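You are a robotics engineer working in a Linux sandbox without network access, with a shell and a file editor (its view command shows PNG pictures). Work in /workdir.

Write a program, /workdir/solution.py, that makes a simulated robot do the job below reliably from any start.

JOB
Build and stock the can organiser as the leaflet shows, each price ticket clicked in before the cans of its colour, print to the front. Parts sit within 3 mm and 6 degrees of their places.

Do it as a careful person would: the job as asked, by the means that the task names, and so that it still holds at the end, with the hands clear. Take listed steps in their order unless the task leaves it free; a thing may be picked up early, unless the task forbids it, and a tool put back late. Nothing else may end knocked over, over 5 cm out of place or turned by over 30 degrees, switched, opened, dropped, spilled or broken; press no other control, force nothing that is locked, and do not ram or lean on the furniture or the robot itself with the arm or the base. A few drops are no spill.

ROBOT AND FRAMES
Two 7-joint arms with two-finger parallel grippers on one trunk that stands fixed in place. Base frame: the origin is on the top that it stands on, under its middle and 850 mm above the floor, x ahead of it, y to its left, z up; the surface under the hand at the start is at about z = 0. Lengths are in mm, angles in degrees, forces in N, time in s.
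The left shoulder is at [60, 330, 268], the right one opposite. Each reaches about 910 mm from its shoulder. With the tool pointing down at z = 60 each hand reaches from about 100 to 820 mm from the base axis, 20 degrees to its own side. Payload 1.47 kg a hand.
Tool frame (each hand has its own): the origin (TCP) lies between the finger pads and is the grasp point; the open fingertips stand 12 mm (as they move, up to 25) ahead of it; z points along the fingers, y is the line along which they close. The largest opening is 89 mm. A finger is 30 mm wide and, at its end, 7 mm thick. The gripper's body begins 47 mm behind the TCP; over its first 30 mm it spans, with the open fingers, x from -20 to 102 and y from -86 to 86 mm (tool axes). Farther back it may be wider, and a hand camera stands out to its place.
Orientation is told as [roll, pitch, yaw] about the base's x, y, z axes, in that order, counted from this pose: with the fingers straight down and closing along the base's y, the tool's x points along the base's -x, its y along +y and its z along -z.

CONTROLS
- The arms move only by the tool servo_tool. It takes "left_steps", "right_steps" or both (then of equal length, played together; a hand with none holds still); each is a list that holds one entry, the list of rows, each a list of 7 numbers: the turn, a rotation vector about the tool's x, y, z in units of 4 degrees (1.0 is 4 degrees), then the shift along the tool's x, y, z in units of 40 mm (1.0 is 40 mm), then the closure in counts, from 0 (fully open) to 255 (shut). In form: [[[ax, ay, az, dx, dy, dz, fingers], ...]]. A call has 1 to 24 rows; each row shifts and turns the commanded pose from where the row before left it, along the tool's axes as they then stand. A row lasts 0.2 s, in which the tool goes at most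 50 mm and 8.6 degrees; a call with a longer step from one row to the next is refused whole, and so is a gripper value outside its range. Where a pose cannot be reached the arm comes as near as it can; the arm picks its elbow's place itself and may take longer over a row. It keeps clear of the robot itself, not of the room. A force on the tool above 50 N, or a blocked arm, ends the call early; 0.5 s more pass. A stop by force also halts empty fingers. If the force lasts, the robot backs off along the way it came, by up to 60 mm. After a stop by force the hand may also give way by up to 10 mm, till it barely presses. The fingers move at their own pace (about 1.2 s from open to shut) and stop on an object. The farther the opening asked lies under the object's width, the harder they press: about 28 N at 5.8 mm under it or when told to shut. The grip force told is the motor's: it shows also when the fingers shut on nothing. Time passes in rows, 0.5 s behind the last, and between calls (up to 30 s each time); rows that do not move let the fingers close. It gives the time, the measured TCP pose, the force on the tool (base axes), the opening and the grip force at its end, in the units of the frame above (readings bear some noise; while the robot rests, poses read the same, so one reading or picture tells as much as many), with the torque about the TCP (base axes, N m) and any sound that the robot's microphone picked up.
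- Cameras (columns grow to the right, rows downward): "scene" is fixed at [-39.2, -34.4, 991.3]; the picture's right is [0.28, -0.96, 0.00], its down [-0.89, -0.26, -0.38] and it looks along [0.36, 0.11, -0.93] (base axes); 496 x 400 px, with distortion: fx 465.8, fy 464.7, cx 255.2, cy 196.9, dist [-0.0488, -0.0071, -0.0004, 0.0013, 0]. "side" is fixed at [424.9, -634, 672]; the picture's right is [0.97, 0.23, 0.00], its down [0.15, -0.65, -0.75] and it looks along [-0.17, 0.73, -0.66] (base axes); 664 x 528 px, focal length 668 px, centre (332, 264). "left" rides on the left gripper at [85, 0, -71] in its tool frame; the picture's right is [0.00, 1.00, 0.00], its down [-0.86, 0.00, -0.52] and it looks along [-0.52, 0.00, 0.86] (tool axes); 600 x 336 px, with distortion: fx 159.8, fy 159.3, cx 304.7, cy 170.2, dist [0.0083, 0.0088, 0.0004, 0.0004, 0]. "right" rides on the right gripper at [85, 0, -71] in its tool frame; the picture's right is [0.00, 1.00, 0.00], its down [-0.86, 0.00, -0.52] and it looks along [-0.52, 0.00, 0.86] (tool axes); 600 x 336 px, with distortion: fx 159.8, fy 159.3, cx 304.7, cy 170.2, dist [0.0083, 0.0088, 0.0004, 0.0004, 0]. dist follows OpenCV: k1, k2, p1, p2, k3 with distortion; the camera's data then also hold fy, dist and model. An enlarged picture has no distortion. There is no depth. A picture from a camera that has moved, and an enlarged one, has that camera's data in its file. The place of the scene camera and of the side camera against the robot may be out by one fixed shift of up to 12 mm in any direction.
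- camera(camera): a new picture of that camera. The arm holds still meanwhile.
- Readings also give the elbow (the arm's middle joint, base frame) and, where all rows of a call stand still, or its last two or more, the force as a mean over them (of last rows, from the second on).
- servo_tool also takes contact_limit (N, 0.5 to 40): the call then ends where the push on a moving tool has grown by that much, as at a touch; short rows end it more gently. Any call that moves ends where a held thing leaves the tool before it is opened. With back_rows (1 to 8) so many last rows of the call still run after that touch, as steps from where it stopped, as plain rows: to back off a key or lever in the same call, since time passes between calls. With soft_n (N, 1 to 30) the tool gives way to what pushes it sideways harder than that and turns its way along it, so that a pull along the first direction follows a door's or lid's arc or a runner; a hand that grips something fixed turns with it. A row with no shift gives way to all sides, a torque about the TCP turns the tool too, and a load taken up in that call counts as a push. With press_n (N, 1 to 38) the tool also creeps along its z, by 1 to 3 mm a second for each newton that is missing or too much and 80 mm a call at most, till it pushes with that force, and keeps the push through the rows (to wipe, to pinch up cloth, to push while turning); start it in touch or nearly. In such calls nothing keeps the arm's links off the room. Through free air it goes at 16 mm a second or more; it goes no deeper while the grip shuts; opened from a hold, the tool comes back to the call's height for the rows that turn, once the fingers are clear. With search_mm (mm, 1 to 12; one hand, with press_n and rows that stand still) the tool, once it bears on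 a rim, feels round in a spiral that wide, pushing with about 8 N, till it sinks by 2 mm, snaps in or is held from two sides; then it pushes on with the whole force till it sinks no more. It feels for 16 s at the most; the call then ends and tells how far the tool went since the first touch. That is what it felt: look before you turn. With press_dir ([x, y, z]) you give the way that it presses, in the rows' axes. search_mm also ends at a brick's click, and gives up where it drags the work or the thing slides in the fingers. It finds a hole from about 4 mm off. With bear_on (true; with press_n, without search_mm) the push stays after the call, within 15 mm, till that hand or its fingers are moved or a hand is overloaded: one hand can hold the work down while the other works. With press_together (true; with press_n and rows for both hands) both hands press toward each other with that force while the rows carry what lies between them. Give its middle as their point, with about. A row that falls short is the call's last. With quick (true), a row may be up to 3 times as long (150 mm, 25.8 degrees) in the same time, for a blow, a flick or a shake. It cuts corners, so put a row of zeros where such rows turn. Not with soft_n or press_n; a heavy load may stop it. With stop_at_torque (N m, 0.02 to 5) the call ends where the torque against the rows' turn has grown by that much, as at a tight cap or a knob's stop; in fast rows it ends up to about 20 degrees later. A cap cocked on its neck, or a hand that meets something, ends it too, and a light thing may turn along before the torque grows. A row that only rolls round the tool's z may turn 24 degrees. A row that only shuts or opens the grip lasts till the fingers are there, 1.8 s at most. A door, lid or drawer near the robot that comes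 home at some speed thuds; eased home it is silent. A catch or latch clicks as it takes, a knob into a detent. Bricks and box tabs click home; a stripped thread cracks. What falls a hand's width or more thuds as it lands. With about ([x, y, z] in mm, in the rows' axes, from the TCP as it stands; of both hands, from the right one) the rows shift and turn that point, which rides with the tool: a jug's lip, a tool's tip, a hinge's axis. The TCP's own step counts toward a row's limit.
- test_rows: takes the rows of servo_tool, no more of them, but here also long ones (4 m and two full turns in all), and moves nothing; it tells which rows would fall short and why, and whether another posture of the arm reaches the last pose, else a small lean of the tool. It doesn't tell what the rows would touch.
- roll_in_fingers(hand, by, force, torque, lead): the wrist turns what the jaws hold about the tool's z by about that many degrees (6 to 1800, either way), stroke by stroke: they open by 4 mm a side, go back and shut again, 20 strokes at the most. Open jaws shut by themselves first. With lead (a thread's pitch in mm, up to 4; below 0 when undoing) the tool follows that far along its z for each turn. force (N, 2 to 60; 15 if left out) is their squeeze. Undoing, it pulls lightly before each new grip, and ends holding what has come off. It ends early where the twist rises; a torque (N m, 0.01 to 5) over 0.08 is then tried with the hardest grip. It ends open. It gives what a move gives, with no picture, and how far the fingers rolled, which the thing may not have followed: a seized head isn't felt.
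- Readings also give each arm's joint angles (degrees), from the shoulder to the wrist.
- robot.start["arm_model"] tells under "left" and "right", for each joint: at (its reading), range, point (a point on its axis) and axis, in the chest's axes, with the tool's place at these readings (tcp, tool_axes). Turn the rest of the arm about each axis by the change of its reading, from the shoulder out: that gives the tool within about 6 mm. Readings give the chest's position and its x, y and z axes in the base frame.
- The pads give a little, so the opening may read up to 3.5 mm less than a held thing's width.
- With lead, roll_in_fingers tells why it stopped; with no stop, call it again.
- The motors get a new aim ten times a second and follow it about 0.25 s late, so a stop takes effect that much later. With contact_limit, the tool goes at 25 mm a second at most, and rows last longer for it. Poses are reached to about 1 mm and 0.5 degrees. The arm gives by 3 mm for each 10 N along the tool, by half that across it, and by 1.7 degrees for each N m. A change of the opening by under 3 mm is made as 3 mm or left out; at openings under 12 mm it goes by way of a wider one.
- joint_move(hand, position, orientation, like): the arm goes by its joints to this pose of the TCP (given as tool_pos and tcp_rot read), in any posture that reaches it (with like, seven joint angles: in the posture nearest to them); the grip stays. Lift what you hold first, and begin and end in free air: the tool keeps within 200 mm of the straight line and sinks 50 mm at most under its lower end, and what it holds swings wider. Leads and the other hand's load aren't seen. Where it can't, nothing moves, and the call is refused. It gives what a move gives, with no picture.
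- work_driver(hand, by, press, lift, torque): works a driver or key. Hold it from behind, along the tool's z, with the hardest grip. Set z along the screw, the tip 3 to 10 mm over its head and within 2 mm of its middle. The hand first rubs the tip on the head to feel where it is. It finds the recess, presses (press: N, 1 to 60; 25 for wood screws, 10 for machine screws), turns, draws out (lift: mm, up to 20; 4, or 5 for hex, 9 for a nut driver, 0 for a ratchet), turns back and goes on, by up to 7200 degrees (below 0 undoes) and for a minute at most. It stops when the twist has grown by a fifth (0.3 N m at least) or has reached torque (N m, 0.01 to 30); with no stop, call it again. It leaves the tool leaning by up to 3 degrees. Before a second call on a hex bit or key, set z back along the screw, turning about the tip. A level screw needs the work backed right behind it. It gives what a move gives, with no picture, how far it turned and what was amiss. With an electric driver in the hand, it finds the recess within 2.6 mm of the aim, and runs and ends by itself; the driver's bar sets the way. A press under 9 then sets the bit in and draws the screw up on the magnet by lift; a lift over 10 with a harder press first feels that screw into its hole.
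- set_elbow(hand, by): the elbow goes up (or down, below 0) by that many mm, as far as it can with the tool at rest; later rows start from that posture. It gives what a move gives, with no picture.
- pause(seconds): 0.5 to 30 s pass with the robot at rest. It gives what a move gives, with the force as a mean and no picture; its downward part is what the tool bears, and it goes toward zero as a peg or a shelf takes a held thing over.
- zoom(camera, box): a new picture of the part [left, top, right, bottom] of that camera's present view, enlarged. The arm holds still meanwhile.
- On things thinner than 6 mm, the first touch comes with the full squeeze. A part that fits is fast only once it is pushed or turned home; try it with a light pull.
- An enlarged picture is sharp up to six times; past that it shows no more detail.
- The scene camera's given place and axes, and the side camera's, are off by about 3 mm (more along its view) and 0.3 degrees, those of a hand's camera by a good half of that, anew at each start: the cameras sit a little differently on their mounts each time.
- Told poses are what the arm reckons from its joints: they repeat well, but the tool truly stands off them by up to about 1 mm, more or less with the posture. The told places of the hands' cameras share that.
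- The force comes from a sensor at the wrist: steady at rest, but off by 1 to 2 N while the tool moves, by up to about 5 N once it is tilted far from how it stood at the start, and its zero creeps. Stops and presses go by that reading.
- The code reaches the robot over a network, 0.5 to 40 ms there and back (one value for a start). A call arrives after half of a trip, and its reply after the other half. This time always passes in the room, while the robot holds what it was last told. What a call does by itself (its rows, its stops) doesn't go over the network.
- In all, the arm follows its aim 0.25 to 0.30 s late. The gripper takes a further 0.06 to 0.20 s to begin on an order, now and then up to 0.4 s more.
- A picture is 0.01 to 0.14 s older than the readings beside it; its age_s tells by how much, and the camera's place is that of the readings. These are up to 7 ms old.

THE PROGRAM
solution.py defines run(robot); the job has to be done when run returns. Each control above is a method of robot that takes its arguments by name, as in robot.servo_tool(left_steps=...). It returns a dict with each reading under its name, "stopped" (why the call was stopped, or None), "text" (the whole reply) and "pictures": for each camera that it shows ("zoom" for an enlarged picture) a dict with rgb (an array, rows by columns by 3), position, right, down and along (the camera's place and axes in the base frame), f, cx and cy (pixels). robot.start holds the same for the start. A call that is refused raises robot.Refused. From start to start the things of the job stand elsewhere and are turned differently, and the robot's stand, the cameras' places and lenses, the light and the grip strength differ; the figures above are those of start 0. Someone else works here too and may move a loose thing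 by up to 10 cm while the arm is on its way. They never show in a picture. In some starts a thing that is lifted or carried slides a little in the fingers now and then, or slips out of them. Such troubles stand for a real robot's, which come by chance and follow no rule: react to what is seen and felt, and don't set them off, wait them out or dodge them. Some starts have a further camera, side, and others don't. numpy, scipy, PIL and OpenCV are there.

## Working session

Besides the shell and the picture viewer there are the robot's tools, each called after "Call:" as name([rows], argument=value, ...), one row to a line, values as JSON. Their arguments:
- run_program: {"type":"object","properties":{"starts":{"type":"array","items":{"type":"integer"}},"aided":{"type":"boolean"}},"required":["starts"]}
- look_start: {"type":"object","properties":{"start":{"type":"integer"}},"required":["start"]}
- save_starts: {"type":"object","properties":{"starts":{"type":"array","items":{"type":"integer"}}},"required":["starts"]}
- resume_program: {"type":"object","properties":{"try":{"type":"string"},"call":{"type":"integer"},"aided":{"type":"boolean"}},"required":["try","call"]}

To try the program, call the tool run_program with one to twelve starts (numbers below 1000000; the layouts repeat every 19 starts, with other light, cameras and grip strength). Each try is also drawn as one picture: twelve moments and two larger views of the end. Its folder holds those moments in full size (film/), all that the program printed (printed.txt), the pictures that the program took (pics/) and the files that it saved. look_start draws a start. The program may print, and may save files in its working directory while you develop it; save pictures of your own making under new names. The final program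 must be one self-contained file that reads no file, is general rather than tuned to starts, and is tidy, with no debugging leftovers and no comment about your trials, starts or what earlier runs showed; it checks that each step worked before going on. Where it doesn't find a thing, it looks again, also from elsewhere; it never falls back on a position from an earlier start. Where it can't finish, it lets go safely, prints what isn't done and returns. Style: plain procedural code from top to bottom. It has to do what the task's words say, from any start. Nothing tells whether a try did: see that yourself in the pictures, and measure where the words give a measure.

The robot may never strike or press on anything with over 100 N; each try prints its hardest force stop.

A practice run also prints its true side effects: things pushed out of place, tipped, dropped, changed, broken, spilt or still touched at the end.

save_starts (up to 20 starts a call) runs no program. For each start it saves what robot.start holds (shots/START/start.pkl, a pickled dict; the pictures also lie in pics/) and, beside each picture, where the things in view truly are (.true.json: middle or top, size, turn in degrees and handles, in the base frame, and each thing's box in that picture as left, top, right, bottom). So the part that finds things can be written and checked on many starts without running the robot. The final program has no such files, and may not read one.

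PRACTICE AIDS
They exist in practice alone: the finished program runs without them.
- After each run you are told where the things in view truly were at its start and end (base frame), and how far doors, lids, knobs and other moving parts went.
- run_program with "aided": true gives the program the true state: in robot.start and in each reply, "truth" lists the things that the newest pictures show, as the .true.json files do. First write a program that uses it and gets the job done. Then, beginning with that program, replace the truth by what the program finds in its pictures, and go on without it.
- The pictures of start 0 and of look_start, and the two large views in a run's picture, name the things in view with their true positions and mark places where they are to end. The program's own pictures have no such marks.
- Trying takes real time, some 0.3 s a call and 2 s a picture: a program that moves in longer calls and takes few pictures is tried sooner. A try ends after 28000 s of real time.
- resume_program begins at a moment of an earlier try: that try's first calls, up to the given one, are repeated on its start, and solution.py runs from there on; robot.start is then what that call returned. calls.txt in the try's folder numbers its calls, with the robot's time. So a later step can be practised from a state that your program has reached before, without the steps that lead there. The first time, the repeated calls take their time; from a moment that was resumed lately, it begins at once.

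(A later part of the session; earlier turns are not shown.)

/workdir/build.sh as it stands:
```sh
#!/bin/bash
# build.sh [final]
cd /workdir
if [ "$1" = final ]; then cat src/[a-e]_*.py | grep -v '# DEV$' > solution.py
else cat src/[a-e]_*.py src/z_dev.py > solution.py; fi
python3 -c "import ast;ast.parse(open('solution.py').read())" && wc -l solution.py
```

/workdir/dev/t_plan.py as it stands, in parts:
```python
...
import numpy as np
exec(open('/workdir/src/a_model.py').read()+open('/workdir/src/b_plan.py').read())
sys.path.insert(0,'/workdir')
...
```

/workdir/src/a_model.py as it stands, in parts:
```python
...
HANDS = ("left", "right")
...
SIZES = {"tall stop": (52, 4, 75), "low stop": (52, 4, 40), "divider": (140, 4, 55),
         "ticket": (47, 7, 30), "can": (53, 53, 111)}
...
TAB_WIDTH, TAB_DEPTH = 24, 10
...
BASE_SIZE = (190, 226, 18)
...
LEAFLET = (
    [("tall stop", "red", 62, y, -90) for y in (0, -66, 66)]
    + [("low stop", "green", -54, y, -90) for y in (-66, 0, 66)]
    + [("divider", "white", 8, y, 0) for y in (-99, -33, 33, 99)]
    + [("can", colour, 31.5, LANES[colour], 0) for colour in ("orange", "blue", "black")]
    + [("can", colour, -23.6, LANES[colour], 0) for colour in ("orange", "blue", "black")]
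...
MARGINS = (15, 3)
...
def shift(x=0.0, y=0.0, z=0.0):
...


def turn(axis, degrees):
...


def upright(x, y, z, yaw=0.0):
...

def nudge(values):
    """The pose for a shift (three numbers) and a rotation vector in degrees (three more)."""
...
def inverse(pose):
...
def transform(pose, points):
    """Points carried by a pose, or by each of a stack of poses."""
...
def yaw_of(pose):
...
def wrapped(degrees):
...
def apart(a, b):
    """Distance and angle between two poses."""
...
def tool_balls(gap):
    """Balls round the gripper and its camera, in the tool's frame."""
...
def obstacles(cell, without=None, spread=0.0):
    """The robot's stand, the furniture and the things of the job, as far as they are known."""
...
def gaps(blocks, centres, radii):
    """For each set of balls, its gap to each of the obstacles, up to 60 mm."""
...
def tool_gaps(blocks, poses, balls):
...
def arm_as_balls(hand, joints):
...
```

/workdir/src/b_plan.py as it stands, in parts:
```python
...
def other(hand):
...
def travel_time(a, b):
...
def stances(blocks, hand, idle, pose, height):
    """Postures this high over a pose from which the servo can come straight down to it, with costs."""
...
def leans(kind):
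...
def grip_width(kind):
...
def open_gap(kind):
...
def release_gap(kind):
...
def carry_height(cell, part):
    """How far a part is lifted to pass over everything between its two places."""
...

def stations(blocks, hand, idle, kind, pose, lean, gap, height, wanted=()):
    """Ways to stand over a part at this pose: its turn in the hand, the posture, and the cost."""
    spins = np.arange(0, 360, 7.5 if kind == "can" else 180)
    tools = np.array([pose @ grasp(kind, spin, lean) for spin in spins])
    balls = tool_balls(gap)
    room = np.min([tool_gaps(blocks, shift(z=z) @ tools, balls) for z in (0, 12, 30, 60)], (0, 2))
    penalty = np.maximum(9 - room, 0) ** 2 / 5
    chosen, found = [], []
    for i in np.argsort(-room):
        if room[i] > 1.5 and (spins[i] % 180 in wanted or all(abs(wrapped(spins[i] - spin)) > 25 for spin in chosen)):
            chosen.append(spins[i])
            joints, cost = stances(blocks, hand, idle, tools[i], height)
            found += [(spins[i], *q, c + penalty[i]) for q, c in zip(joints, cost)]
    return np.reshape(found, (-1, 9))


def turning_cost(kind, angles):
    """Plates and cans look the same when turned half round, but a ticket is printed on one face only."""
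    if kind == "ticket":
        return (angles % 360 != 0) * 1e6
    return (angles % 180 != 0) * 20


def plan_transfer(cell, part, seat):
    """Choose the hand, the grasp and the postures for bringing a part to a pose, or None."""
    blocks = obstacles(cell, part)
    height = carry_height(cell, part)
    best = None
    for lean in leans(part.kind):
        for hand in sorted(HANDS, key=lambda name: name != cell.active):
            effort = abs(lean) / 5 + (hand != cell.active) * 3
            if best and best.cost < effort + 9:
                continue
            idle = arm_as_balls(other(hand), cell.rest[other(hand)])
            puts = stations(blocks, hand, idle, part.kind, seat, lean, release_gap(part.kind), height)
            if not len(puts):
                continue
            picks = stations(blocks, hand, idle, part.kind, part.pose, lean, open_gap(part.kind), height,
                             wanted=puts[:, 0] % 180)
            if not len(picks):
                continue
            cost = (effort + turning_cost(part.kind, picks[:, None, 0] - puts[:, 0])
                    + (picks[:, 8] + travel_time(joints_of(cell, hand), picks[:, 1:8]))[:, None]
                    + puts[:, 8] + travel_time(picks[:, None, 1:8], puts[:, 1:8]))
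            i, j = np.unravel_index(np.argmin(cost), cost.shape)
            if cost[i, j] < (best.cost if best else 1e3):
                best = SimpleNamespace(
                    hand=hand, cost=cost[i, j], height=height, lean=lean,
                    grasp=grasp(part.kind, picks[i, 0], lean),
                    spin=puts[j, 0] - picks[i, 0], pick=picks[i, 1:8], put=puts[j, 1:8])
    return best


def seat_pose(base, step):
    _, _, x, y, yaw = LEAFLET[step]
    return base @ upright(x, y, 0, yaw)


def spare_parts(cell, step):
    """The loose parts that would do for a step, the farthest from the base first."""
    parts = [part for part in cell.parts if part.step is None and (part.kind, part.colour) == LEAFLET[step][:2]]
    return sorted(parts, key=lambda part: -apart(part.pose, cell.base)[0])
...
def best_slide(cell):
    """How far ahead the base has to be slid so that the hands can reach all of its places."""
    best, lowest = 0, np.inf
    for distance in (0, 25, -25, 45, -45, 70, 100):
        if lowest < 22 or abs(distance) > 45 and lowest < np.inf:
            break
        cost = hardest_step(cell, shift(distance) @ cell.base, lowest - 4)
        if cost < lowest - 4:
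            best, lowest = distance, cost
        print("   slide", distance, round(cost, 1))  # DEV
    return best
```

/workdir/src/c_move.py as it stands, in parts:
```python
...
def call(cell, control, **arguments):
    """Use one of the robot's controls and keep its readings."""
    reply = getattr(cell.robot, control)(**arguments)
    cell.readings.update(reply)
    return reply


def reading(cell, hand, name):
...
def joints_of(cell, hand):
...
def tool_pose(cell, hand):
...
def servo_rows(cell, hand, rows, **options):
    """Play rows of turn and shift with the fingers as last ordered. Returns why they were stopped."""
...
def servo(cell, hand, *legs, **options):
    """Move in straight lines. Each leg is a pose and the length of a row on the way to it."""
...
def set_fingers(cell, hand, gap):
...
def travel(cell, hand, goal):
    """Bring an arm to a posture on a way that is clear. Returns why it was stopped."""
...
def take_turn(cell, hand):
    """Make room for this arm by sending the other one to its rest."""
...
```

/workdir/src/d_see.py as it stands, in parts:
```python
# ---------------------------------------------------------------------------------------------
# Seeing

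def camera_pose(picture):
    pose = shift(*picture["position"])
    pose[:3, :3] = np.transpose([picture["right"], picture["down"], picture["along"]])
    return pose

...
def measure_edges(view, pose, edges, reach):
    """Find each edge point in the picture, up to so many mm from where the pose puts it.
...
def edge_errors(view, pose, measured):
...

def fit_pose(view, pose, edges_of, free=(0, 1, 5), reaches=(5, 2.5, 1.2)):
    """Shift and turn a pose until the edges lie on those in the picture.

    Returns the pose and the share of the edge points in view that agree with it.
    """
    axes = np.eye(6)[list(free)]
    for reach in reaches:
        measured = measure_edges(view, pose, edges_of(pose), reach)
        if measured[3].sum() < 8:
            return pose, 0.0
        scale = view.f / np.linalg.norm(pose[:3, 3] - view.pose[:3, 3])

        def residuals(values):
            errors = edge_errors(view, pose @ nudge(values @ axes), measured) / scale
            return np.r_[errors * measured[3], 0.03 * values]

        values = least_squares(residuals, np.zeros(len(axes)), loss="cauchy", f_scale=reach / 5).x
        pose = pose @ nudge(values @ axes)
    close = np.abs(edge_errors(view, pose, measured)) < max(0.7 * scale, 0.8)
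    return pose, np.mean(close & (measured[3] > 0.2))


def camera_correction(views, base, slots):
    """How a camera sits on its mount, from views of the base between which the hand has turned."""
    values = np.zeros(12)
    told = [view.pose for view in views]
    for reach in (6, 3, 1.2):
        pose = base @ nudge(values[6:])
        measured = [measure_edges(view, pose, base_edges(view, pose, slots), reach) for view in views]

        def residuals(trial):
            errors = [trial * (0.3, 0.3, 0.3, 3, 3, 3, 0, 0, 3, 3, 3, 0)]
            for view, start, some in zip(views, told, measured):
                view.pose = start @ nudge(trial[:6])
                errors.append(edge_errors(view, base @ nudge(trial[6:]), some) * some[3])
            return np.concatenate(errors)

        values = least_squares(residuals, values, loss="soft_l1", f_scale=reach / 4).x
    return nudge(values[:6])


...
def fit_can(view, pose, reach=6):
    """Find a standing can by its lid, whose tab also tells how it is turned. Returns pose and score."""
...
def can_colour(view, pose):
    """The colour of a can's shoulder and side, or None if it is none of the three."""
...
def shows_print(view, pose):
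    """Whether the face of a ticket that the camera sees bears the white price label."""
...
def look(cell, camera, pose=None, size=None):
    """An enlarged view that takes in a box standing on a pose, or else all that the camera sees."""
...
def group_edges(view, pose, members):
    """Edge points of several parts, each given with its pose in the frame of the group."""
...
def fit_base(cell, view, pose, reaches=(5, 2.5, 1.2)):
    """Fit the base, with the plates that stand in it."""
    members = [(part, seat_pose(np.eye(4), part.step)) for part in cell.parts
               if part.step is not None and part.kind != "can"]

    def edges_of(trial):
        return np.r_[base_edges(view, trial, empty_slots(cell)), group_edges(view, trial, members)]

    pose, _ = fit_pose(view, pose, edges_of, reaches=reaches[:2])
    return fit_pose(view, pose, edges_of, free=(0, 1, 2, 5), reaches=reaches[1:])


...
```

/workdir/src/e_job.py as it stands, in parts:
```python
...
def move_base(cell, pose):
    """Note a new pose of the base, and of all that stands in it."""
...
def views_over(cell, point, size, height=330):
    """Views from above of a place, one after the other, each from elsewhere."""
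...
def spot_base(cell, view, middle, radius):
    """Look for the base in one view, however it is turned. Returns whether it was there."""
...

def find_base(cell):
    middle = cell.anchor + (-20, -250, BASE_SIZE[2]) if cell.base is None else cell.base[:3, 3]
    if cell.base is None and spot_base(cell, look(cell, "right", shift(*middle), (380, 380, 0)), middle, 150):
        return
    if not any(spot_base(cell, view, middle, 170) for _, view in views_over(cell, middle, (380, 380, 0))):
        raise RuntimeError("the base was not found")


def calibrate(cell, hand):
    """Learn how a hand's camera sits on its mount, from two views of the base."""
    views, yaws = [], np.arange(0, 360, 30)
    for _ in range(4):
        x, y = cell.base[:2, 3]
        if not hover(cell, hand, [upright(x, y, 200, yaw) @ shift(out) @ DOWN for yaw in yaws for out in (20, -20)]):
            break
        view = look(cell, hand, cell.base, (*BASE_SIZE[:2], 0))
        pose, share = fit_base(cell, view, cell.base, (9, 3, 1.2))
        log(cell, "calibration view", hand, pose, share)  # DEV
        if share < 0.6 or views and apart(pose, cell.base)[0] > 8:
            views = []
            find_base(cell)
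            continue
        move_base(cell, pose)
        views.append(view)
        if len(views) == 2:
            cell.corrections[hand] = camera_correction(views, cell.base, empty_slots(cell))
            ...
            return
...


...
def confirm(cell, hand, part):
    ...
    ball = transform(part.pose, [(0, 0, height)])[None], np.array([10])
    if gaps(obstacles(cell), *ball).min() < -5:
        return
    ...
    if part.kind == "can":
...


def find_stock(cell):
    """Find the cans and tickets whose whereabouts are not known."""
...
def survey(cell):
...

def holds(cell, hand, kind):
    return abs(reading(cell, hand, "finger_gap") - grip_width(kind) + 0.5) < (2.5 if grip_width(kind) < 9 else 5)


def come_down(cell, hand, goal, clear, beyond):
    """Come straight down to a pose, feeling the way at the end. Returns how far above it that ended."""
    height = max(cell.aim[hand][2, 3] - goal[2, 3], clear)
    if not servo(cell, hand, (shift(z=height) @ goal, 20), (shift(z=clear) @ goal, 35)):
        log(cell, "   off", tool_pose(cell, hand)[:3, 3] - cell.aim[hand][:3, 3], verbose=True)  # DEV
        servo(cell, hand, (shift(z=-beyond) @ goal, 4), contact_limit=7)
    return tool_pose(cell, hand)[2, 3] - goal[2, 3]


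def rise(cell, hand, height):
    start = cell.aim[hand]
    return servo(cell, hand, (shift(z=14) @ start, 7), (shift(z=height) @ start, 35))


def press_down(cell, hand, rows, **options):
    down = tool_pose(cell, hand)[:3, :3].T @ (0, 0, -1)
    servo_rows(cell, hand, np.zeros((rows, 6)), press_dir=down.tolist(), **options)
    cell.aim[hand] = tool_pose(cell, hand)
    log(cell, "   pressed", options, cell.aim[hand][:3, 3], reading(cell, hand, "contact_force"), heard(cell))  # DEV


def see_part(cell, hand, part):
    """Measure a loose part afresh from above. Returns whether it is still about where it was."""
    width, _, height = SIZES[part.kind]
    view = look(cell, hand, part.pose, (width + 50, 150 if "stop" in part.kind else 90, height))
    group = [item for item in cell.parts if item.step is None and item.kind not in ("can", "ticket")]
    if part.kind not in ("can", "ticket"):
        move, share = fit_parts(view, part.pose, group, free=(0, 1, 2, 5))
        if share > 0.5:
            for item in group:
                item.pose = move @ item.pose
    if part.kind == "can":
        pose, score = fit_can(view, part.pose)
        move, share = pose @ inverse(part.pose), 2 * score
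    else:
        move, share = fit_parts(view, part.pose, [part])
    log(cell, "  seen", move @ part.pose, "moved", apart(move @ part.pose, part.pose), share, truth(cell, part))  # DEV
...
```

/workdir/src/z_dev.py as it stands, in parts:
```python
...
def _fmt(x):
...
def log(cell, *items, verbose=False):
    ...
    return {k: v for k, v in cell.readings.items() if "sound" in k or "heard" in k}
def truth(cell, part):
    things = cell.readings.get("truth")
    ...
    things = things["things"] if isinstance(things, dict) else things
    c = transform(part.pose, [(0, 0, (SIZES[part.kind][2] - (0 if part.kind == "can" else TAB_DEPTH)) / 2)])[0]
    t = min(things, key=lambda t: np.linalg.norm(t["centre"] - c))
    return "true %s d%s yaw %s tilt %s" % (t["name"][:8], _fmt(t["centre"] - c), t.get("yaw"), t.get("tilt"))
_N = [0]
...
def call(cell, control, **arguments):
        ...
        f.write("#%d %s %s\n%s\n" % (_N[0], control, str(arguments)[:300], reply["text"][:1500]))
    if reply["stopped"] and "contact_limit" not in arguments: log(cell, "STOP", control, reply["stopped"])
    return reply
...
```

```bash
cd /workdir && python3 - <<'E'
p='src/d_see.py'; s=open(p).read()
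a=s.index('def fit_pose('); b=s.index('def camera_correction(')
s=s[:a]+'''def fit_pose(view, pose, edges_of, doubt=LEVEL, reaches=(5, 2.5, 1.2)):
    """Shift and turn a pose until the edges lie on those in the picture.

    The doubt says how far the pose may be out along and about each of its own axes.
    Returns the pose and the share of the edge points in view that agree with it.
    """
    scale = view.f / np.linalg.norm(pose[:3, 3] - view.pose[:3, 3])
    values, fitted = np.zeros(7), pose
    for reach in reaches:
        measured = measure_edges(view, fitted, edges_of(fitted), reach)
        if measured[3].sum() < 8:
            return pose, 0.0

        def residuals(trial):
            # The last unknown is how much blur and glare make the outline swell.
            errors = edge_errors(view, pose @ nudge(trial[:6] * doubt), measured) / scale + 0.3 * trial[6]
            return np.r_[np.arcsinh(errors * 8 / reach) * reach / 8 * measured[3], 0.7 * trial]

        values = least_squares(residuals, values).x
        fitted = pose @ nudge(values[:6] * doubt)
    close = np.abs(edge_errors(view, fitted, measured)) < max(0.7 * scale, 0.8)
    return fitted, np.mean(close & (measured[3] > 0.2))


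'''+s[b:]
a=s.index('    pose, _ = fit_pose(view, pose, edges_of, reaches=reaches[:2])')
s=s[:a]+'''    pose, _ = fit_pose(view, upright(*pose[:2, 3], BASE_SIZE[2], yaw_of(pose)), edges_of, reaches=reaches[:2])
    return fit_pose(view, pose, edges_of, (9, 9, 1.5, 0, 0, 9), reaches[1:])


def fit_parts(view, pose, parts, doubt=LEVEL, reaches=(5, 2.5, 1.2)):
    """Fit parts that keep their places to each other. Returns the move that does it, and the share."""
    members = [(part, inverse(pose) @ part.pose) for part in parts]
    fitted, share = fit_pose(view, pose, lambda trial: group_edges(view, trial, members), doubt, reaches)
    return fitted @ inverse(pose), share
'''
s=s.replace('''# Seeing

''','''# Seeing

LEVEL = (9, 9, 0, 0, 0, 9)


''',1)
open(p,'w').write(s)

p='src/b_plan.py'; s=open(p).read()
a=s.index('def stations('); b=s.index('def turning_cost(')
s=s[:a]+'''def spins_of(kind):
    return np.arange(0, 360, 7.5 if kind == "can" else 180)


def stations(cell, hand, part, tools, gap, wanted=()):
    """Ways to stand over these poses of the tool, one for each spin of a part: spin, posture and cost."""
    blocks, spins, balls = obstacles(cell, part), spins_of(part.kind), tool_balls(gap)
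    idle = arm_as_balls(other(hand), cell.rest[other(hand)])
    room = np.min([tool_gaps(blocks, shift(z=z) @ np.array(tools), balls) for z in (0, 12, 30, 60)], (0, 2))
    penalty = np.maximum(9 - room, 0) ** 2 / 5
    chosen, found = [], []
    for i in np.argsort(-room):
        if room[i] > 1.5 and (spins[i] % 180 in wanted or all(abs(wrapped(spins[i] - spin)) > 25 for spin in chosen)):
            chosen.append(spins[i])
            joints, cost = stances(blocks, hand, idle, tools[i], carry_height(cell, part))
            found += [(spins[i], *q, c + penalty[i]) for q, c in zip(joints, cost)]
    return np.reshape(found, (-1, 9))


'''+s[b:]
a=s.index('def plan_transfer('); b=s.index('def seat_pose(')
s=s[:a]+'''def plan_transfer(cell, part, seat):
    """Choose the hand, the grasp and the posture for taking a part that is to go to a pose, or None."""
    best = None
    for lean in leans(part.kind):
        grasps = np.array([grasp(part.kind, spin, lean) for spin in spins_of(part.kind)])
        for hand in sorted(HANDS, key=lambda name: name != cell.active):
            effort = abs(lean) / 5 + (hand != cell.active) * 3
            if best and best.cost < effort + 9:
                continue
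            puts = stations(cell, hand, part, seat @ grasps, release_gap(part.kind))
            if not len(puts):
                continue
            picks = stations(cell, hand, part, part.pose @ grasps, open_gap(part.kind), puts[:, 0] % 180)
            if not len(picks):
                continue
            cost = (effort + turning_cost(part.kind, picks[:, None, 0] - puts[:, 0])
                    + (picks[:, 8] + travel_time(joints_of(cell, hand), picks[:, 1:8]))[:, None]
                    + puts[:, 8] + travel_time(picks[:, None, 1:8], puts[:, 1:8]))
            i, j = np.unravel_index(np.argmin(cost), cost.shape)
            if cost[i, j] < (best.cost if best else 1e3):
                best = SimpleNamespace(hand=hand, cost=cost[i, j], posture=picks[i, 1:8],
                                       grasp=grasp(part.kind, picks[i, 0], lean))
                best.lean = lean  # DEV
    return best


def plan_delivery(cell, hand, seat):
    """The spin that the held part will have at a pose, and the posture over it, or None."""
    held = cell.held[hand]
    tools = [seat @ turn("z", spin) @ inverse(held.in_hand) for spin in spins_of(held.part.kind)]
    puts = stations(cell, hand, held.part, tools, release_gap(held.part.kind), wanted=[0])
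    cost = puts[:, 8] + turning_cost(held.part.kind, puts[:, 0]) + travel_time(joints_of(cell, hand), puts[:, 1:8])
    if len(puts) and cost.min() < 1e3:
        return puts[np.argmin(cost), 0], puts[np.argmin(cost), 1:8]
    return None


'''+s[b:]
s=s.replace('''        print("   slide", distance, round(cost, 1))  # DEV''','''        log(cell, "   slide", distance, cost)  # DEV''')
open(p,'w').write(s)

p='src/e_job.py'; s=open(p).read()
a=s.index('def find_base('); b=s.index('def calibrate(')
s=s[:a]+'''def find_base(cell):
    middle = cell.anchor + (-20, -250, 0) if cell.base is None else cell.base[:3, 3] * (1, 1, 0)
    middle, size = middle + (0, 0, BASE_SIZE[2]), (400, 400, 0)
    if not spot_base(cell, look(cell, cell.active, shift(*middle), size), middle, 150):
        if not any(spot_base(cell, view, middle, 170) for _, view in views_over(cell, middle, size)):
            raise RuntimeError("the base was not found")


'''+s[b:]
s=s.replace('''    if gaps(obstacles(cell), *ball).min() < -5:''','''    if gaps(obstacles(cell), *ball).min() < -5 or part.kind == "can" and part.pose[0, 3] > cell.anchor[0] + 135:''') if False else s
a=s.index('def holds(')
s=s[:a]+'''def holds(cell, hand, kind):
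    return abs(reading(cell, hand, "finger_gap") - grip_width(kind)) < (2.5 if grip_width(kind) < 9 else 5)


def come_down(cell, hand, goal, clear, beyond):
    """Come straight down to a pose, feeling the way at the end. Returns how far above it that ended."""
    height = max(cell.aim[hand][2, 3] - goal[2, 3], clear)
    if not servo(cell, hand, (shift(z=height) @ goal, 20), (shift(z=clear) @ goal, 35)):
        log(cell, "   off", tool_pose(cell, hand)[:3, 3] - cell.aim[hand][:3, 3], verbose=True)  # DEV
        servo(cell, hand, (shift(z=-beyond) @ goal, 4), contact_limit=7)
    return tool_pose(cell, hand)[2, 3] - goal[2, 3]


def rise(cell, hand, height):
    start = cell.aim[hand]
    return servo(cell, hand, (shift(z=14) @ start, 7), (shift(z=height) @ start, 35))


def press_down(cell, hand, rows, **options):
    down = tool_pose(cell, hand)[:3, :3].T @ (0, 0, -1)
    stopped = servo_rows(cell, hand, np.zeros((rows, 6)), press_dir=down.tolist(), **options)
    cell.aim[hand] = tool_pose(cell, hand)
    log(cell, "   pressed", options, cell.aim[hand][:3, 3], reading(cell, hand, "contact_force"), cell.heard)  # DEV
    return stopped or ""


def measure_part(view, part):
    """Where a view shows a part that stands about where it should, or None."""
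    if part.kind == "can":
        pose, score = fit_can(view, part.pose)
        view.share = score  # DEV
        return pose if score > 0.26 else None
    move, share = fit_parts(view, part.pose, [part], (9, 9, 0, 2, 0, 9))
    view.share = share  # DEV
    return move @ part.pose if share > 0.55 else None


def see_part(cell, hand, part):
    """Measure a loose part afresh from above. Returns whether it is still about where it was."""
    width, _, height = SIZES[part.kind]
    view = look(cell, hand, part.pose, (width + 40, 150 if "stop" in part.kind else 90, height))
    if part.kind not in ("can", "ticket"):
        group = [item for item in cell.parts if item.step is None and item.kind not in ("can", "ticket")]
        move, share = fit_parts(view, part.pose, group, (9, 9, 1, 0, 0, 9))
        for item in group if share > 0.5 else []:
            item.pose = move @ item.pose
    pose = measure_part(view, part)
    log(cell, "  seen", pose, view.share, pose is not None and apart(pose, part.pose), truth(cell, part, pose))  # DEV
    if pose is None:
        return False
    part.pose = upright(*pose[:3, 3], yaw_of(pose))
    if part.kind == "can":
        log(cell, "  colour", can_colour(view, part.pose), view.note, verbose=True)  # DEV
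    if part.kind == "ticket":
        log(cell, "  print", shows_print(view, part.pose), getattr(view, "note", None), verbose=True)  # DEV
    return True


def see_base(cell, hand):
    """Measure the base afresh from above. Returns whether it is still about where it was."""
    view = look(cell, hand, cell.base, (*BASE_SIZE[:2], 60))
    pose, share = fit_base(cell, view, cell.base)
    log(cell, "  base", pose, "moved", apart(pose, cell.base), share, verbose=share > 0.6)  # DEV
    if share > 0.45:
        move_base(cell, pose)
    return share > 0.45


def see_load(cell, hand):
    """Measure how the held part sits in the fingers."""
    held, tool = cell.held[hand], tool_pose(cell, hand)
    width, thickness, height = SIZES[held.part.kind]
    look(cell, hand, tool @ held.in_hand @ shift(z=-15), (width + 20, thickness + 20, height + 25))
    log(cell, "  load", truth(cell, held.part))  # DEV


def lose(cell, part):
    """Forget where a part was, and look for it."""
    for hand in HANDS:  # DEV
        look(cell, hand)  # DEV
    look(cell, "scene", cell.base, (500, 800, 0))  # DEV
    log(cell, "LOST", part.kind, part.colour, cell.heard)  # DEV
    if part.kind not in ("can", "ticket"):
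        raise RuntimeError("a plate is lost")
    cell.parts = [item for item in cell.parts if item is not part]
    find_stock(cell)


def grip(cell, part, plan):
    """Take hold of a part. Returns whether the fingers have it."""
    hand = plan.hand
    take_turn(cell, hand)
    set_fingers(cell, hand, open_gap(part.kind))
    if travel(cell, hand, plan.posture):
        return False
    if not see_part(cell, hand, part):
        lose(cell, part)
        return False
    if come_down(cell, hand, part.pose @ plan.grasp, 36, 0) < 3:
        set_fingers(cell, hand, 0)
        log(cell, "  grip", reading(cell, hand, "finger_gap"), reading(cell, hand, "contact_force"), verbose=True)  # DEV
        if holds(cell, hand, part.kind):
            cell.held[hand] = SimpleNamespace(part=part, in_hand=inverse(plan.grasp))
            return True
    log(cell, "GRIP FAILED", tool_pose(cell, hand), reading(cell, hand, "finger_gap"))  # DEV
    set_fingers(cell, hand, open_gap(part.kind))
    rise(cell, hand, carry_height(cell, part))
    return False


def let_go(cell, hand):
    """Take the weight off the hand, open it, and rise."""
    part = cell.held[hand].part
    if reading(cell, hand, "contact_force")[2] > 1.5:
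        eased = cell.aim[hand].copy()
        eased[2, 3] = tool_pose(cell, hand)[2, 3] + 0.5
        servo(cell, hand, (eased, 5))
    log(cell, "  let go", reading(cell, hand, "contact_force"), verbose=True)  # DEV
    set_fingers(cell, hand, release_gap(part.kind))
    cell.held[hand] = None
    rise(cell, hand, carry_height(cell, part))


def insert(cell, hand, seat):
    """Lower the held part into its place. Returns whether it went home."""
    kind = cell.held[hand].part.kind
    goal = seat @ inverse(cell.held[hand].in_hand)
    cell.heard = []
    above = come_down(cell, hand, goal, 118 if kind == "can" else TAB_DEPTH + 12, 12)
    log(cell, "  down", above, reading(cell, hand, "contact_force"), cell.heard)  # DEV
    if not holds(cell, hand, kind):
        return False
    if kind != "can" and above > 7 and "sank" not in press_down(cell, hand, 2, press_n=12, search_mm=4):
        return "snap" in cell.heard
    for force in (14, 22) if kind == "ticket" else ():
        if "snap" not in cell.heard:
            press_down(cell, hand, 5, press_n=force)
    log(cell, "  seated", tool_pose(cell, hand)[:3, 3] - goal[:3, 3], verbose=True)  # DEV
    return kind != "can" or above < 20


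def deliver(cell, hand, step):
    """Carry the held part to its place and put it in. Returns whether it is there."""
    part = cell.held[hand].part
    for _ in range(4):
        plan = plan_delivery(cell, hand, seat_pose(cell.base, step))
        if plan is None:
            raise RuntimeError("no delivery")
        take_turn(cell, hand)
        stopped = travel(cell, hand, plan[1])
        if not holds(cell, hand, part.kind):
            return False
        if stopped:
            continue
        if not see_base(cell, hand):
            find_base(cell)
            continue
        see_load(cell, hand)
        seat = seat_pose(cell.base, step) @ turn("z", plan[0])
        if insert(cell, hand, seat):
            part.pose, part.step = seat, step
            let_go(cell, hand)
            return True
        rise(cell, hand, seat[2, 3] + carry_height(cell, part) - (cell.aim[hand] @ cell.held[hand].in_hand)[2, 3])
    raise RuntimeError("the part does not go in")


def check_seat(cell, hand, part):
    width, _, height = SIZES[part.kind]
    view = look(cell, hand, part.pose, (width + 20, 60, height))
    pose = measure_part(view, part)
    error = pose is not None and inverse(seat_pose(cell.base, part.step)) @ pose
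    log(cell, "  check", error, pose is not None and np.degrees(error[1, 2]), view.share, truth(cell, part))  # DEV


def do_step(cell, step):
    for _ in range(4):
        plan = None
        for cell.margin in MARGINS:
            for part in spare_parts(cell, step):
                plan = plan or plan_transfer(cell, part, seat_pose(cell.base, step))
                if plan:
                    break
            if plan:
                break
        if not plan:
            raise RuntimeError("no plan")
        log(cell, step, part.kind, part.colour, plan.hand, "lean", plan.lean, "cost", plan.cost)  # DEV
        if not grip(cell, part, plan):
            continue
        rise(cell, plan.hand, carry_height(cell, part))
        if holds(cell, plan.hand, part.kind) and deliver(cell, plan.hand, step):
            check_seat(cell, plan.hand, part)
            return
        cell.held[plan.hand] = None
        lose(cell, part)
    raise RuntimeError("the step failed")


def make_room(cell):
    """Slide the base, by a plate that stands in it, to where the hands can reach all of its places."""
    distance = best_slide(cell)
    handle = next(part for part in cell.parts if part.step == 0)
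    plan = distance and plan_transfer(cell, handle, shift(distance) @ handle.pose)
    if plan and grip(cell, handle, plan):
        start = tool_pose(cell, plan.hand)
        servo(cell, plan.hand, (shift(distance) @ cell.aim[plan.hand], 4), contact_limit=20)
        log(cell, "  slid", tool_pose(cell, plan.hand)[:3, 3] - start[:3, 3], reading(cell, plan.hand, "contact_force"))  # DEV
        move_base(cell, shift(*(tool_pose(cell, plan.hand) - start)[:2, 3]) @ cell.base)
        let_go(cell, plan.hand)
        if not see_base(cell, plan.hand):
            find_base(cell)


def run(robot):
    cell = SimpleNamespace(robot=robot, readings=dict(robot.start), heard=[], parts=[], base=None, anchor=None,
                           margin=MARGINS[0], active="right", corrections={},
                           held=dict.fromkeys(HANDS), counts=dict.fromkeys(HANDS, 0))
    cell.aim = {hand: tool_pose(cell, hand) for hand in HANDS}
    cell.mounts = {hand: inverse(cell.aim[hand]) @ camera_pose(robot.start["pictures"][hand]) for hand in HANDS}
    try:
        survey(cell)
        for step in range(len(LEAFLET)):
            do_step(cell, step)
            if step == 0:
                make_room(cell)
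        take_turn(cell, other(cell.active))
    except RuntimeError as trouble:
        print("Not done:", trouble)
    log(cell, "end", _time.time() - _T0)  # DEV
'''
open(p,'w').write(s)
p='src/c_move.py'; s=open(p).read()
s=s.replace('''    cell.readings.update(reply)
''','''    cell.readings.update(reply)
    cell.heard += [sound for sound in ("snap", "thud") if sound in str(reply.get("heard"))]
''')
open(p,'w').write(s)
p='src/z_dev.py'; s=open(p).read()
s=s.replace("def truth(cell, part):","def truth(cell, part, pose=None):").replace("c = transform(part.pose,","c = transform(part.pose if pose is None else pose,")
s=s.replace('''    return "true %s d%s yaw %s tilt %s" % (t["name"][:8], _fmt(t["centre"] - c), t.get("yaw"), t.get("tilt"))''','''    d = np.round(t["centre"] - c, 1)
    if np.linalg.norm(d) > 45: return ""
    return "true d%s yaw %d tilt %s" % (_fmt(d), (t["yaw"] - yaw_of(part.pose if pose is None else pose) + 90) % 180 - 90, t.get("tilt"))''')
s=s.replace('''    if reply["stopped"] and "contact_limit" not in arguments: log(cell, "STOP", control, reply["stopped"])''','''    if reply["stopped"] and ("contact_limit" not in arguments or "held" in reply["stopped"]): log(cell, "STOP", control, reply["stopped"][:110], verbose="it sank" in reply["stopped"])
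    if reply.get("heard") not in (None, "snap"): log(cell, "HEARD", reply["heard"])''')
open(p,'w').write(s)
E
./build.sh
```

```text
1442 solution.py
```

Call:
run_program(starts=[4,21,31,37], aided=true)

```text
start 4: the program ran to its end; ended at 641 s after 490 calls; force stops 0; side effects: lane ticket orange is still touched; picture: runs/017_start4/film.png
truly, at the start (base frame, mm): organiser base middle [259.0, 265.0, 9.0], turned -88.0 degrees; lane divider middle [355.0, 591.0, 39.0], turned 0.0 degrees; lane divider middle [355.0, 535.0, 39.0], turned 0.0 degrees; lane divider middle [355.0, 479.0, 39.0], turned 0.0 degrees; lane divider middle [355.0, 423.0, 39.0], turned 0.0 degrees; low stop middle [205.0, 579.0, 31.0], turned -90.0 degrees; low stop middle [205.0, 507.0, 31.0], turned -90.0 degrees; low stop middle [205.0, 435.0, 31.0], turned -90.0 degrees; tall stop middle [250.0, 579.0, 49.0], turned -90.0 degrees; tall stop middle [250.0, 507.0, 49.0], turned -90.0 degrees; tall stop middle [250.0, 435.0, 49.0], turned -90.0 degrees; stout can middle [280.0, -79.0, 72.0], turned 0.0 degrees; stout can middle [364.0, 76.0, 72.0], turned -8.0 degrees; pale ale can middle [280.0, 65.0, 72.0], turned 25.0 degrees; pale ale can middle [380.0, -7.0, 72.0], turned 0.0 degrees; pilsner can middle [280.0, -7.0, 72.0], turned 50.0 degrees
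truly, at the end (base frame, mm): organiser base middle [261.0, 265.0, 9.0], turned -88.0 degrees; lane divider middle [272.0, 166.0, 41.0], turned 2.0 degrees; lane divider middle [270.0, 232.0, 41.0], turned 2.0 degrees; lane divider middle [269.0, 298.0, 41.0], turned -178.0 degrees; lane divider middle [267.0, 364.0, 41.0], turned -178.0 degrees; low stop middle [209.0, 197.0, 33.0], turned -88.0 degrees; low stop middle [207.0, 263.0, 33.0], turned 92.0 degrees; low stop middle [205.0, 329.0, 33.0], turned -88.0 degrees; tall stop middle [324.0, 267.0, 51.0], turned -88.0 degrees; tall stop middle [326.0, 200.0, 51.0], turned -88.0 degrees; tall stop middle [321.0, 333.0, 51.0], turned -88.0 degrees; stout can middle [291.0, 330.0, 74.0], turned 2.0 degrees; stout can middle [236.0, 330.0, 74.0], turned 1.0 degrees; pale ale can middle [238.0, 262.0, 74.0], turned 3.0 degrees; pale ale can middle [293.0, 266.0, 74.0], turned 0.0 degrees; pilsner can middle [240.0, 196.0, 74.0], turned 1.0 degrees
Not done: the part does not go in

start 21: the program ran to its end; ended at 597 s after 451 calls; force stops 0; side effects: none; picture: runs/017_start21/film.png
truly, at the start (base frame, mm): organiser base middle [252.0, 72.0, 9.0], turned 175.0 degrees; lane divider middle [354.0, 394.0, 39.0], turned 3.0 degrees; lane divider middle [357.0, 338.0, 39.0], turned 3.0 degrees; lane divider middle [360.0, 282.0, 39.0], turned 3.0 degrees; lane divider middle [363.0, 226.0, 39.0], turned 3.0 degrees; low stop middle [205.0, 375.0, 31.0], turned -87.0 degrees; low stop middle [209.0, 303.0, 31.0], turned -87.0 degrees; low stop middle [212.0, 231.0, 31.0], turned -87.0 degrees; tall stop middle [250.0, 377.0, 49.0], turned -87.0 degrees; tall stop middle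 [253.0, 305.0, 49.0], turned -87.0 degrees; tall stop middle [257.0, 233.0, 49.0], turned -87.0 degrees; stout can middle [280.0, -279.0, 72.0], turned 0.0 degrees; stout can middle [380.0, -135.0, 72.0], turned -25.0 degrees; pale ale can middle [280.0, -135.0, 72.0], turned 25.0 degrees; pale ale can middle [380.0, -207.0, 72.0], turned 0.0 degrees; pilsner can middle [280.0, -207.0, 72.0], turned 50.0 degrees
truly, at the end (base frame, mm): organiser base middle [252.0, 72.0, 9.0], turned 175.0 degrees; lane divider middle [153.0, 72.0, 41.0], turned -95.0 degrees; lane divider middle [219.0, 67.0, 41.0], turned -95.0 degrees; lane divider middle [285.0, 61.0, 41.0], turned 85.0 degrees; lane divider middle [351.0, 56.0, 41.0], turned 85.0 degrees; low stop middle [192.0, 132.0, 33.0], turned -5.0 degrees; low stop middle [257.0, 126.0, 33.0], turned 175.0 degrees; low stop middle [323.0, 121.0, 33.0], turned 176.0 degrees; tall stop middle [247.0, 10.0, 51.0], turned -5.0 degrees; tall stop middle [181.0, 16.0, 51.0], turned -4.0 degrees; tall stop middle [313.0, 5.0, 51.0], turned 175.0 degrees; stout can middle [317.0, 36.0, 74.0], turned 84.0 degrees; stout can middle [319.0, 90.0, 74.0], turned -96.0 degrees; pale ale can middle [255.0, 95.0, 74.0], turned 87.0 degrees; pale ale can middle [250.0, 41.0, 74.0], turned 85.0 degrees; pilsner can middle [190.0, 101.0, 74.0], turned 85.0 degrees
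Not done: the step failed

start 31: the program ran to its end; ended at 229 s after 188 calls; force stops 0; side effects: none; picture: runs/017_start31/film.png
truly, at the start (base frame, mm): organiser base middle [322.0, 221.0, 9.0], turned 3.0 degrees; lane divider middle [349.0, 548.0, 39.0], turned 0.0 degrees; lane divider middle [349.0, 492.0, 39.0], turned 0.0 degrees; lane divider middle [349.0, 436.0, 39.0], turned 0.0 degrees; lane divider middle [349.0, 380.0, 39.0], turned 0.0 degrees; low stop middle [199.0, 536.0, 31.0], turned -90.0 degrees; low stop middle [199.0, 464.0, 31.0], turned -90.0 degrees; low stop middle [199.0, 392.0, 31.0], turned -90.0 degrees; tall stop middle [244.0, 536.0, 49.0], turned -90.0 degrees; tall stop middle [244.0, 464.0, 49.0], turned -90.0 degrees; tall stop middle [244.0, 392.0, 49.0], turned -90.0 degrees; stout can middle [280.0, -129.0, 72.0], turned 0.0 degrees; stout can middle [373.0, 30.0, 72.0], turned -72.0 degrees; pale ale can middle [280.0, 15.0, 72.0], turned 25.0 degrees; pale ale can middle [380.0, -57.0, 72.0], turned 0.0 degrees; pilsner can middle [280.0, -57.0, 72.0], turned 50.0 degrees
truly, at the end (base frame, mm): organiser base middle [319.0, 221.0, 9.0], turned 4.0 degrees; lane divider middle [349.0, 548.0, 39.0], turned 0.0 degrees; lane divider middle [349.0, 492.0, 39.0], turned 0.0 degrees; lane divider middle [349.0, 436.0, 39.0], turned 0.0 degrees; lane divider middle [349.0, 380.0, 39.0], turned 0.0 degrees; low stop middle [389.0, 173.0, 33.0], turned -176.0 degrees; low stop middle [324.0, 168.0, 33.0], turned -176.0 degrees; low stop middle [257.0, 163.0, 33.0], turned -176.0 degrees; tall stop middle [315.0, 283.0, 51.0], turned -176.0 degrees; tall stop middle [380.0,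 288.0, 51.0], turned -176.0 degrees; tall stop middle [249.0, 278.0, 51.0], turned -176.0 degrees; stout can middle [280.0, -129.0, 72.0], turned 0.0 degrees; stout can middle [373.0, 30.0, 72.0], turned -72.0 degrees; pale ale can middle [280.0, 15.0, 72.0], turned 25.0 degrees; pale ale can middle [380.0, -57.0, 72.0], turned 0.0 degrees; pilsner can middle [280.0, -57.0, 72.0], turned 50.0 degrees
Not done: no plan

start 37: the program ran to its end; ended at 654 s after 491 calls; force stops 0; side effects: none; picture: runs/017_start37/film.png
truly, at the start (base frame, mm): organiser base middle [233.0, 45.0, 9.0], turned 167.0 degrees; lane divider middle [363.0, 394.0, 39.0], turned -5.0 degrees; lane divider middle [358.0, 339.0, 39.0], turned -5.0 degrees; lane divider middle [353.0, 283.0, 39.0], turned -5.0 degrees; lane divider middle [348.0, 227.0, 39.0], turned -5.0 degrees; low stop middle [213.0, 396.0, 31.0], turned -95.0 degrees; low stop middle [206.0, 324.0, 31.0], turned -95.0 degrees; low stop middle [200.0, 252.0, 31.0], turned -95.0 degrees; tall stop middle [258.0, 392.0, 49.0], turned -95.0 degrees; tall stop middle [251.0, 320.0, 49.0], turned -95.0 degrees; tall stop middle [245.0, 248.0, 49.0], turned -95.0 degrees; stout can middle [278.0, -274.0, 72.0], turned -2.0 degrees; stout can middle [383.0, -133.0, 72.0], turned -27.0 degrees; pale ale can middle [283.0, -130.0, 72.0], turned 23.0 degrees; pale ale can middle [381.0, -205.0, 72.0], turned -2.0 degrees; pilsner can middle [281.0, -202.0, 72.0], turned 48.0 degrees
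truly, at the end (base frame, mm): organiser base middle [233.0, 45.0, 9.0], turned 167.0 degrees; lane divider middle [135.0, 59.0, 41.0], turned -103.0 degrees; lane divider middle [199.0, 45.0, 41.0], turned -103.0 degrees; lane divider middle [263.0, 30.0, 41.0], turned -103.0 degrees; lane divider middle [328.0, 15.0, 41.0], turned -103.0 degrees; low stop middle [181.0, 113.0, 33.0], turned -13.0 degrees; low stop middle [245.0, 98.0, 33.0], turned 167.0 degrees; low stop middle [309.0, 83.0, 33.0], turned 167.0 degrees; tall stop middle [220.0, -15.0, 51.0], turned 167.0 degrees; tall stop middle [155.0, 0.0, 51.0], turned -13.0 degrees; tall stop middle [283.0, -30.0, 51.0], turned 167.0 degrees; stout can middle [293.0, 0.0, 74.0], turned 78.0 degrees; stout can middle [303.0, 53.0, 74.0], turned 75.0 degrees; pale ale can middle [239.0, 66.0, 74.0], turned 77.0 degrees; pale ale can middle [226.0, 15.0, 74.0], turned 75.0 degrees; pilsner can middle [174.0, 81.0, 74.0], turned 76.0 degrees
```

```bash
cd /workdir; for r in runs/017_*; do echo == $r; grep -v "~" $r/log.txt | grep -E "[A-Z]{4}|end|slid|rack|spotted|base" | cut -c1-150; done
```

```text
== runs/017_start21
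   2 #3 v0 rack right <306.3 307.8 16.0|2.9> 0.46 0.72
   4 #5 v1 base spotted <247.7 72.5 18.1|-94.7> (0.77 0.51 0.74)
  90 #82 v22    slide 0 15.0
 597 #447 v86 end 1126.1
== runs/017_start31
   2 #3 v0 rack right <299.2 461.9 16.0|0.2> 0.49 0.72
   4 #5 v1 base spotted <320.0 218.4 18.6|93.6> (0.82 0.64 0.63)
  76 #69 v20    slide 0 inf
  76 #69 v20    slide 25 inf
  76 #69 v20    slide -25 12.7
  88 #77 v21   slid (-18.4 -0.40 4.3) (9.4 -0.70 1.4)
  92 #81 v22   base <308.2 220.5 16.8|94.0> moved (4.2 0.79) 0.30
  94 #83 v23 base spotted <319.6 221.3 17.0|94.2> (0.89 0.47 0.52)
 229 #188 v43 end 428.1
== runs/017_start37
   2 #3 v0 rack right <311.1 312.0 16.0|-5.5> 0.50 0.64
   4 #5 v1 base spotted <233.7 44.9 15.5|-103.2> (0.86 0.58 0.81)
  78 #73 v20    slide 0 12.0
 584 #444 v85 GRIP FAILED <192.4 -270.5 164.6|-2.1> 59.2
 654 #491 v93 end 1313.4
== runs/017_start4
   2 #3 v0 rack right <309.6 501.6 16.0|-0.1> 0.42 0.57
   4 #5 v1 base spotted <259.9 262.9 15.3|1.8> (0.89 0.58 0.63)
  91 #76 v20    slide 0 inf
  91 #76 v20    slide 25 30.1
  91 #76 v20    slide -25 inf
  91 #76 v20    slide 45 22.6
  91 #76 v20    slide -45 inf
 106 #85 v21   slid (7.1 0.10 0.10) (-1.4 0.30 0.50)
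 570 #440 v80   base <260.6 262.5 19.1|1.5> moved (2.1 0.16) 0.59
 641 #486 v87 end 1197.8
```

```bash
cd /workdir; grep -A14 "^#85 " runs/017_start4/replies.txt | cut -c1-250 | grep -v "^left"; echo; grep -A16 "^#77 " runs/017_start31/replies.txt | cut -c1-250| grep -v "^right"; echo ==4; awk '/ 16 ticket/{f=1} f' runs/017_start4/log.txt | cut -c1-150 | grep -v " off "; echo ==21;  awk '/ 17 ticket/{f=1} f' runs/017_start21/log.txt | cut -c1-150; echo ==37; awk '/ 17 ticket/{f=1} f' runs/017_start37/log.txt | cut -c1-150 | head -14
```

```text
#85 servo_tool {'left_steps': [[[-4.0876268114537356e-34, 1.471302099350053e-32, 2.10359603040002e-18, 0.0029049905718558475, -0.09370498134985905, 0.0, 255], [-4.0876268114537356e-34, 1.471302099350053e-32, 2.10359603040002e-18, 0.002904990571855847
t: 106.3
right_tool_pos: [477.7, -545.2, 397.7]
right_tcp_rot: [2.8, 7.6, -74.8]
right_contact_force: [0.1, 0.2, -0.2]
right_wrist_torque: [-0.05, 0.02, 0.02]
right_finger_gap: 88.7

#77 servo_tool {'left_steps': [[[5.656556510356568e-35, 0.0, 2.459681312998195e-18, 0.08914949061405042, 0.004930222993487073, 0.0, 255], [5.656556510356568e-35, 0.0, 2.459681312998195e-18, 0.08914949061405042, 0.004930222993487073, -1.94695561930185
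t: 88.2
left_tool_pos: [300.5, 283.0, 92.1]
left_tcp_rot: [-0.3, -2.0, 3.3]
left_contact_force: [9.4, -0.7, 1.4]
left_wrist_torque: [-0.09, -0.65, 0.01]
left_finger_gap: 4.0
left_finger_force: 26.0
left_joint angles: [17.3, -35.7, -7.9, 173.1, -7.4, 40.6, -160.3]
left_elbow: [-61.0, 374.9, 536.2]
==4
 584 #449 v82 16 ticket blue right lean 0 cost 7.9
 600 #459 v83   seen <199.5 65.1 16.0|-90.0> 1.0 (0.71 0.19) 
 600 #459 v83 ~  print True (1.6 0.45)
 606 #462 v83 ~  grip 47.9 (-0.10 0.00 0.20)
 611 #466 v84 ~  base <261.5 264.3 16.1|1.7> moved (3.6 0.18) 0.82
 613 #468 v85   load 
 616 #470 v85   down 3.0 (-0.50 -0.20 1.1) ()
 618 #471 v85    pressed {'press_n': 14} (178.7 196.1 59.9) (-3.9 -6.4 14.0) (snap)
 618 #471 v85 ~  seated (-0.71 0.20 1.8)
 619 #472 v85 ~  let go (-2.9 -3.8 11.4)
 624 #476 v86   check <-0.3 0.6 0.0|0.2> -0.38 1.0 true d(25.6 1.0 6.9) yaw 0 tilt 0
 624 #476 v86 17 ticket orange right lean 0 cost 21.5
 630 #481 v87   seen <199.3 -78.6 16.0|-90.0> 1.0 (0.76 0.37) 
 630 #481 v87 ~  print True (1.6 0.40)
 637 #484 v87 ~  grip 47.9 (0.00 0.00 0.30)
 641 #486 v87 end 1197.8
==21
 572 #437 v86 17 ticket orange left lean 7 cost 29.3
 588 #444 v86 17 ticket orange left lean 7 cost 23.5
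 591 #445 v86 17 ticket orange left lean 7 cost 23.5
 594 #446 v86 17 ticket orange left lean 7 cost 23.5
 597 #447 v86 end 1126.1
==37
 564 #433 v84 17 ticket orange left lean 7 cost 27.5
 582 #442 v85   seen <197.9 -270.7 16.0|-92.2> 1.0 (1.6 0.26) 
 582 #442 v85 ~  print False (0.29 0.40)
 583 #443 v85 ~   off (0.00 0.34 71.7)
 584 #444 v85 GRIP FAILED <192.4 -270.5 164.6|-2.1> 59.2
 586 #445 v85 17 ticket orange left lean 7 cost 19.4
 592 #449 v86   seen <198.5 -270.8 16.0|-92.2> 1.0 (0.61 0.05) 
 592 #449 v86 ~  print False (0.27 0.37)
 594 #450 v86 ~   off (0.10 -0.67 1.1)
 598 #452 v86 ~  grip 48.0 (0.20 0.40 0.40)
 606 #458 v87 ~  base <232.6 45.5 17.1|-103.1> moved (2.8 0.15) 0.69
 607 #460 v88   load 
 609 #461 v88 ~   off (0.14 0.28 0.75)
 611 #462 v88   down 0.65 (-1.1 -1.6 -0.90) (snap)
```

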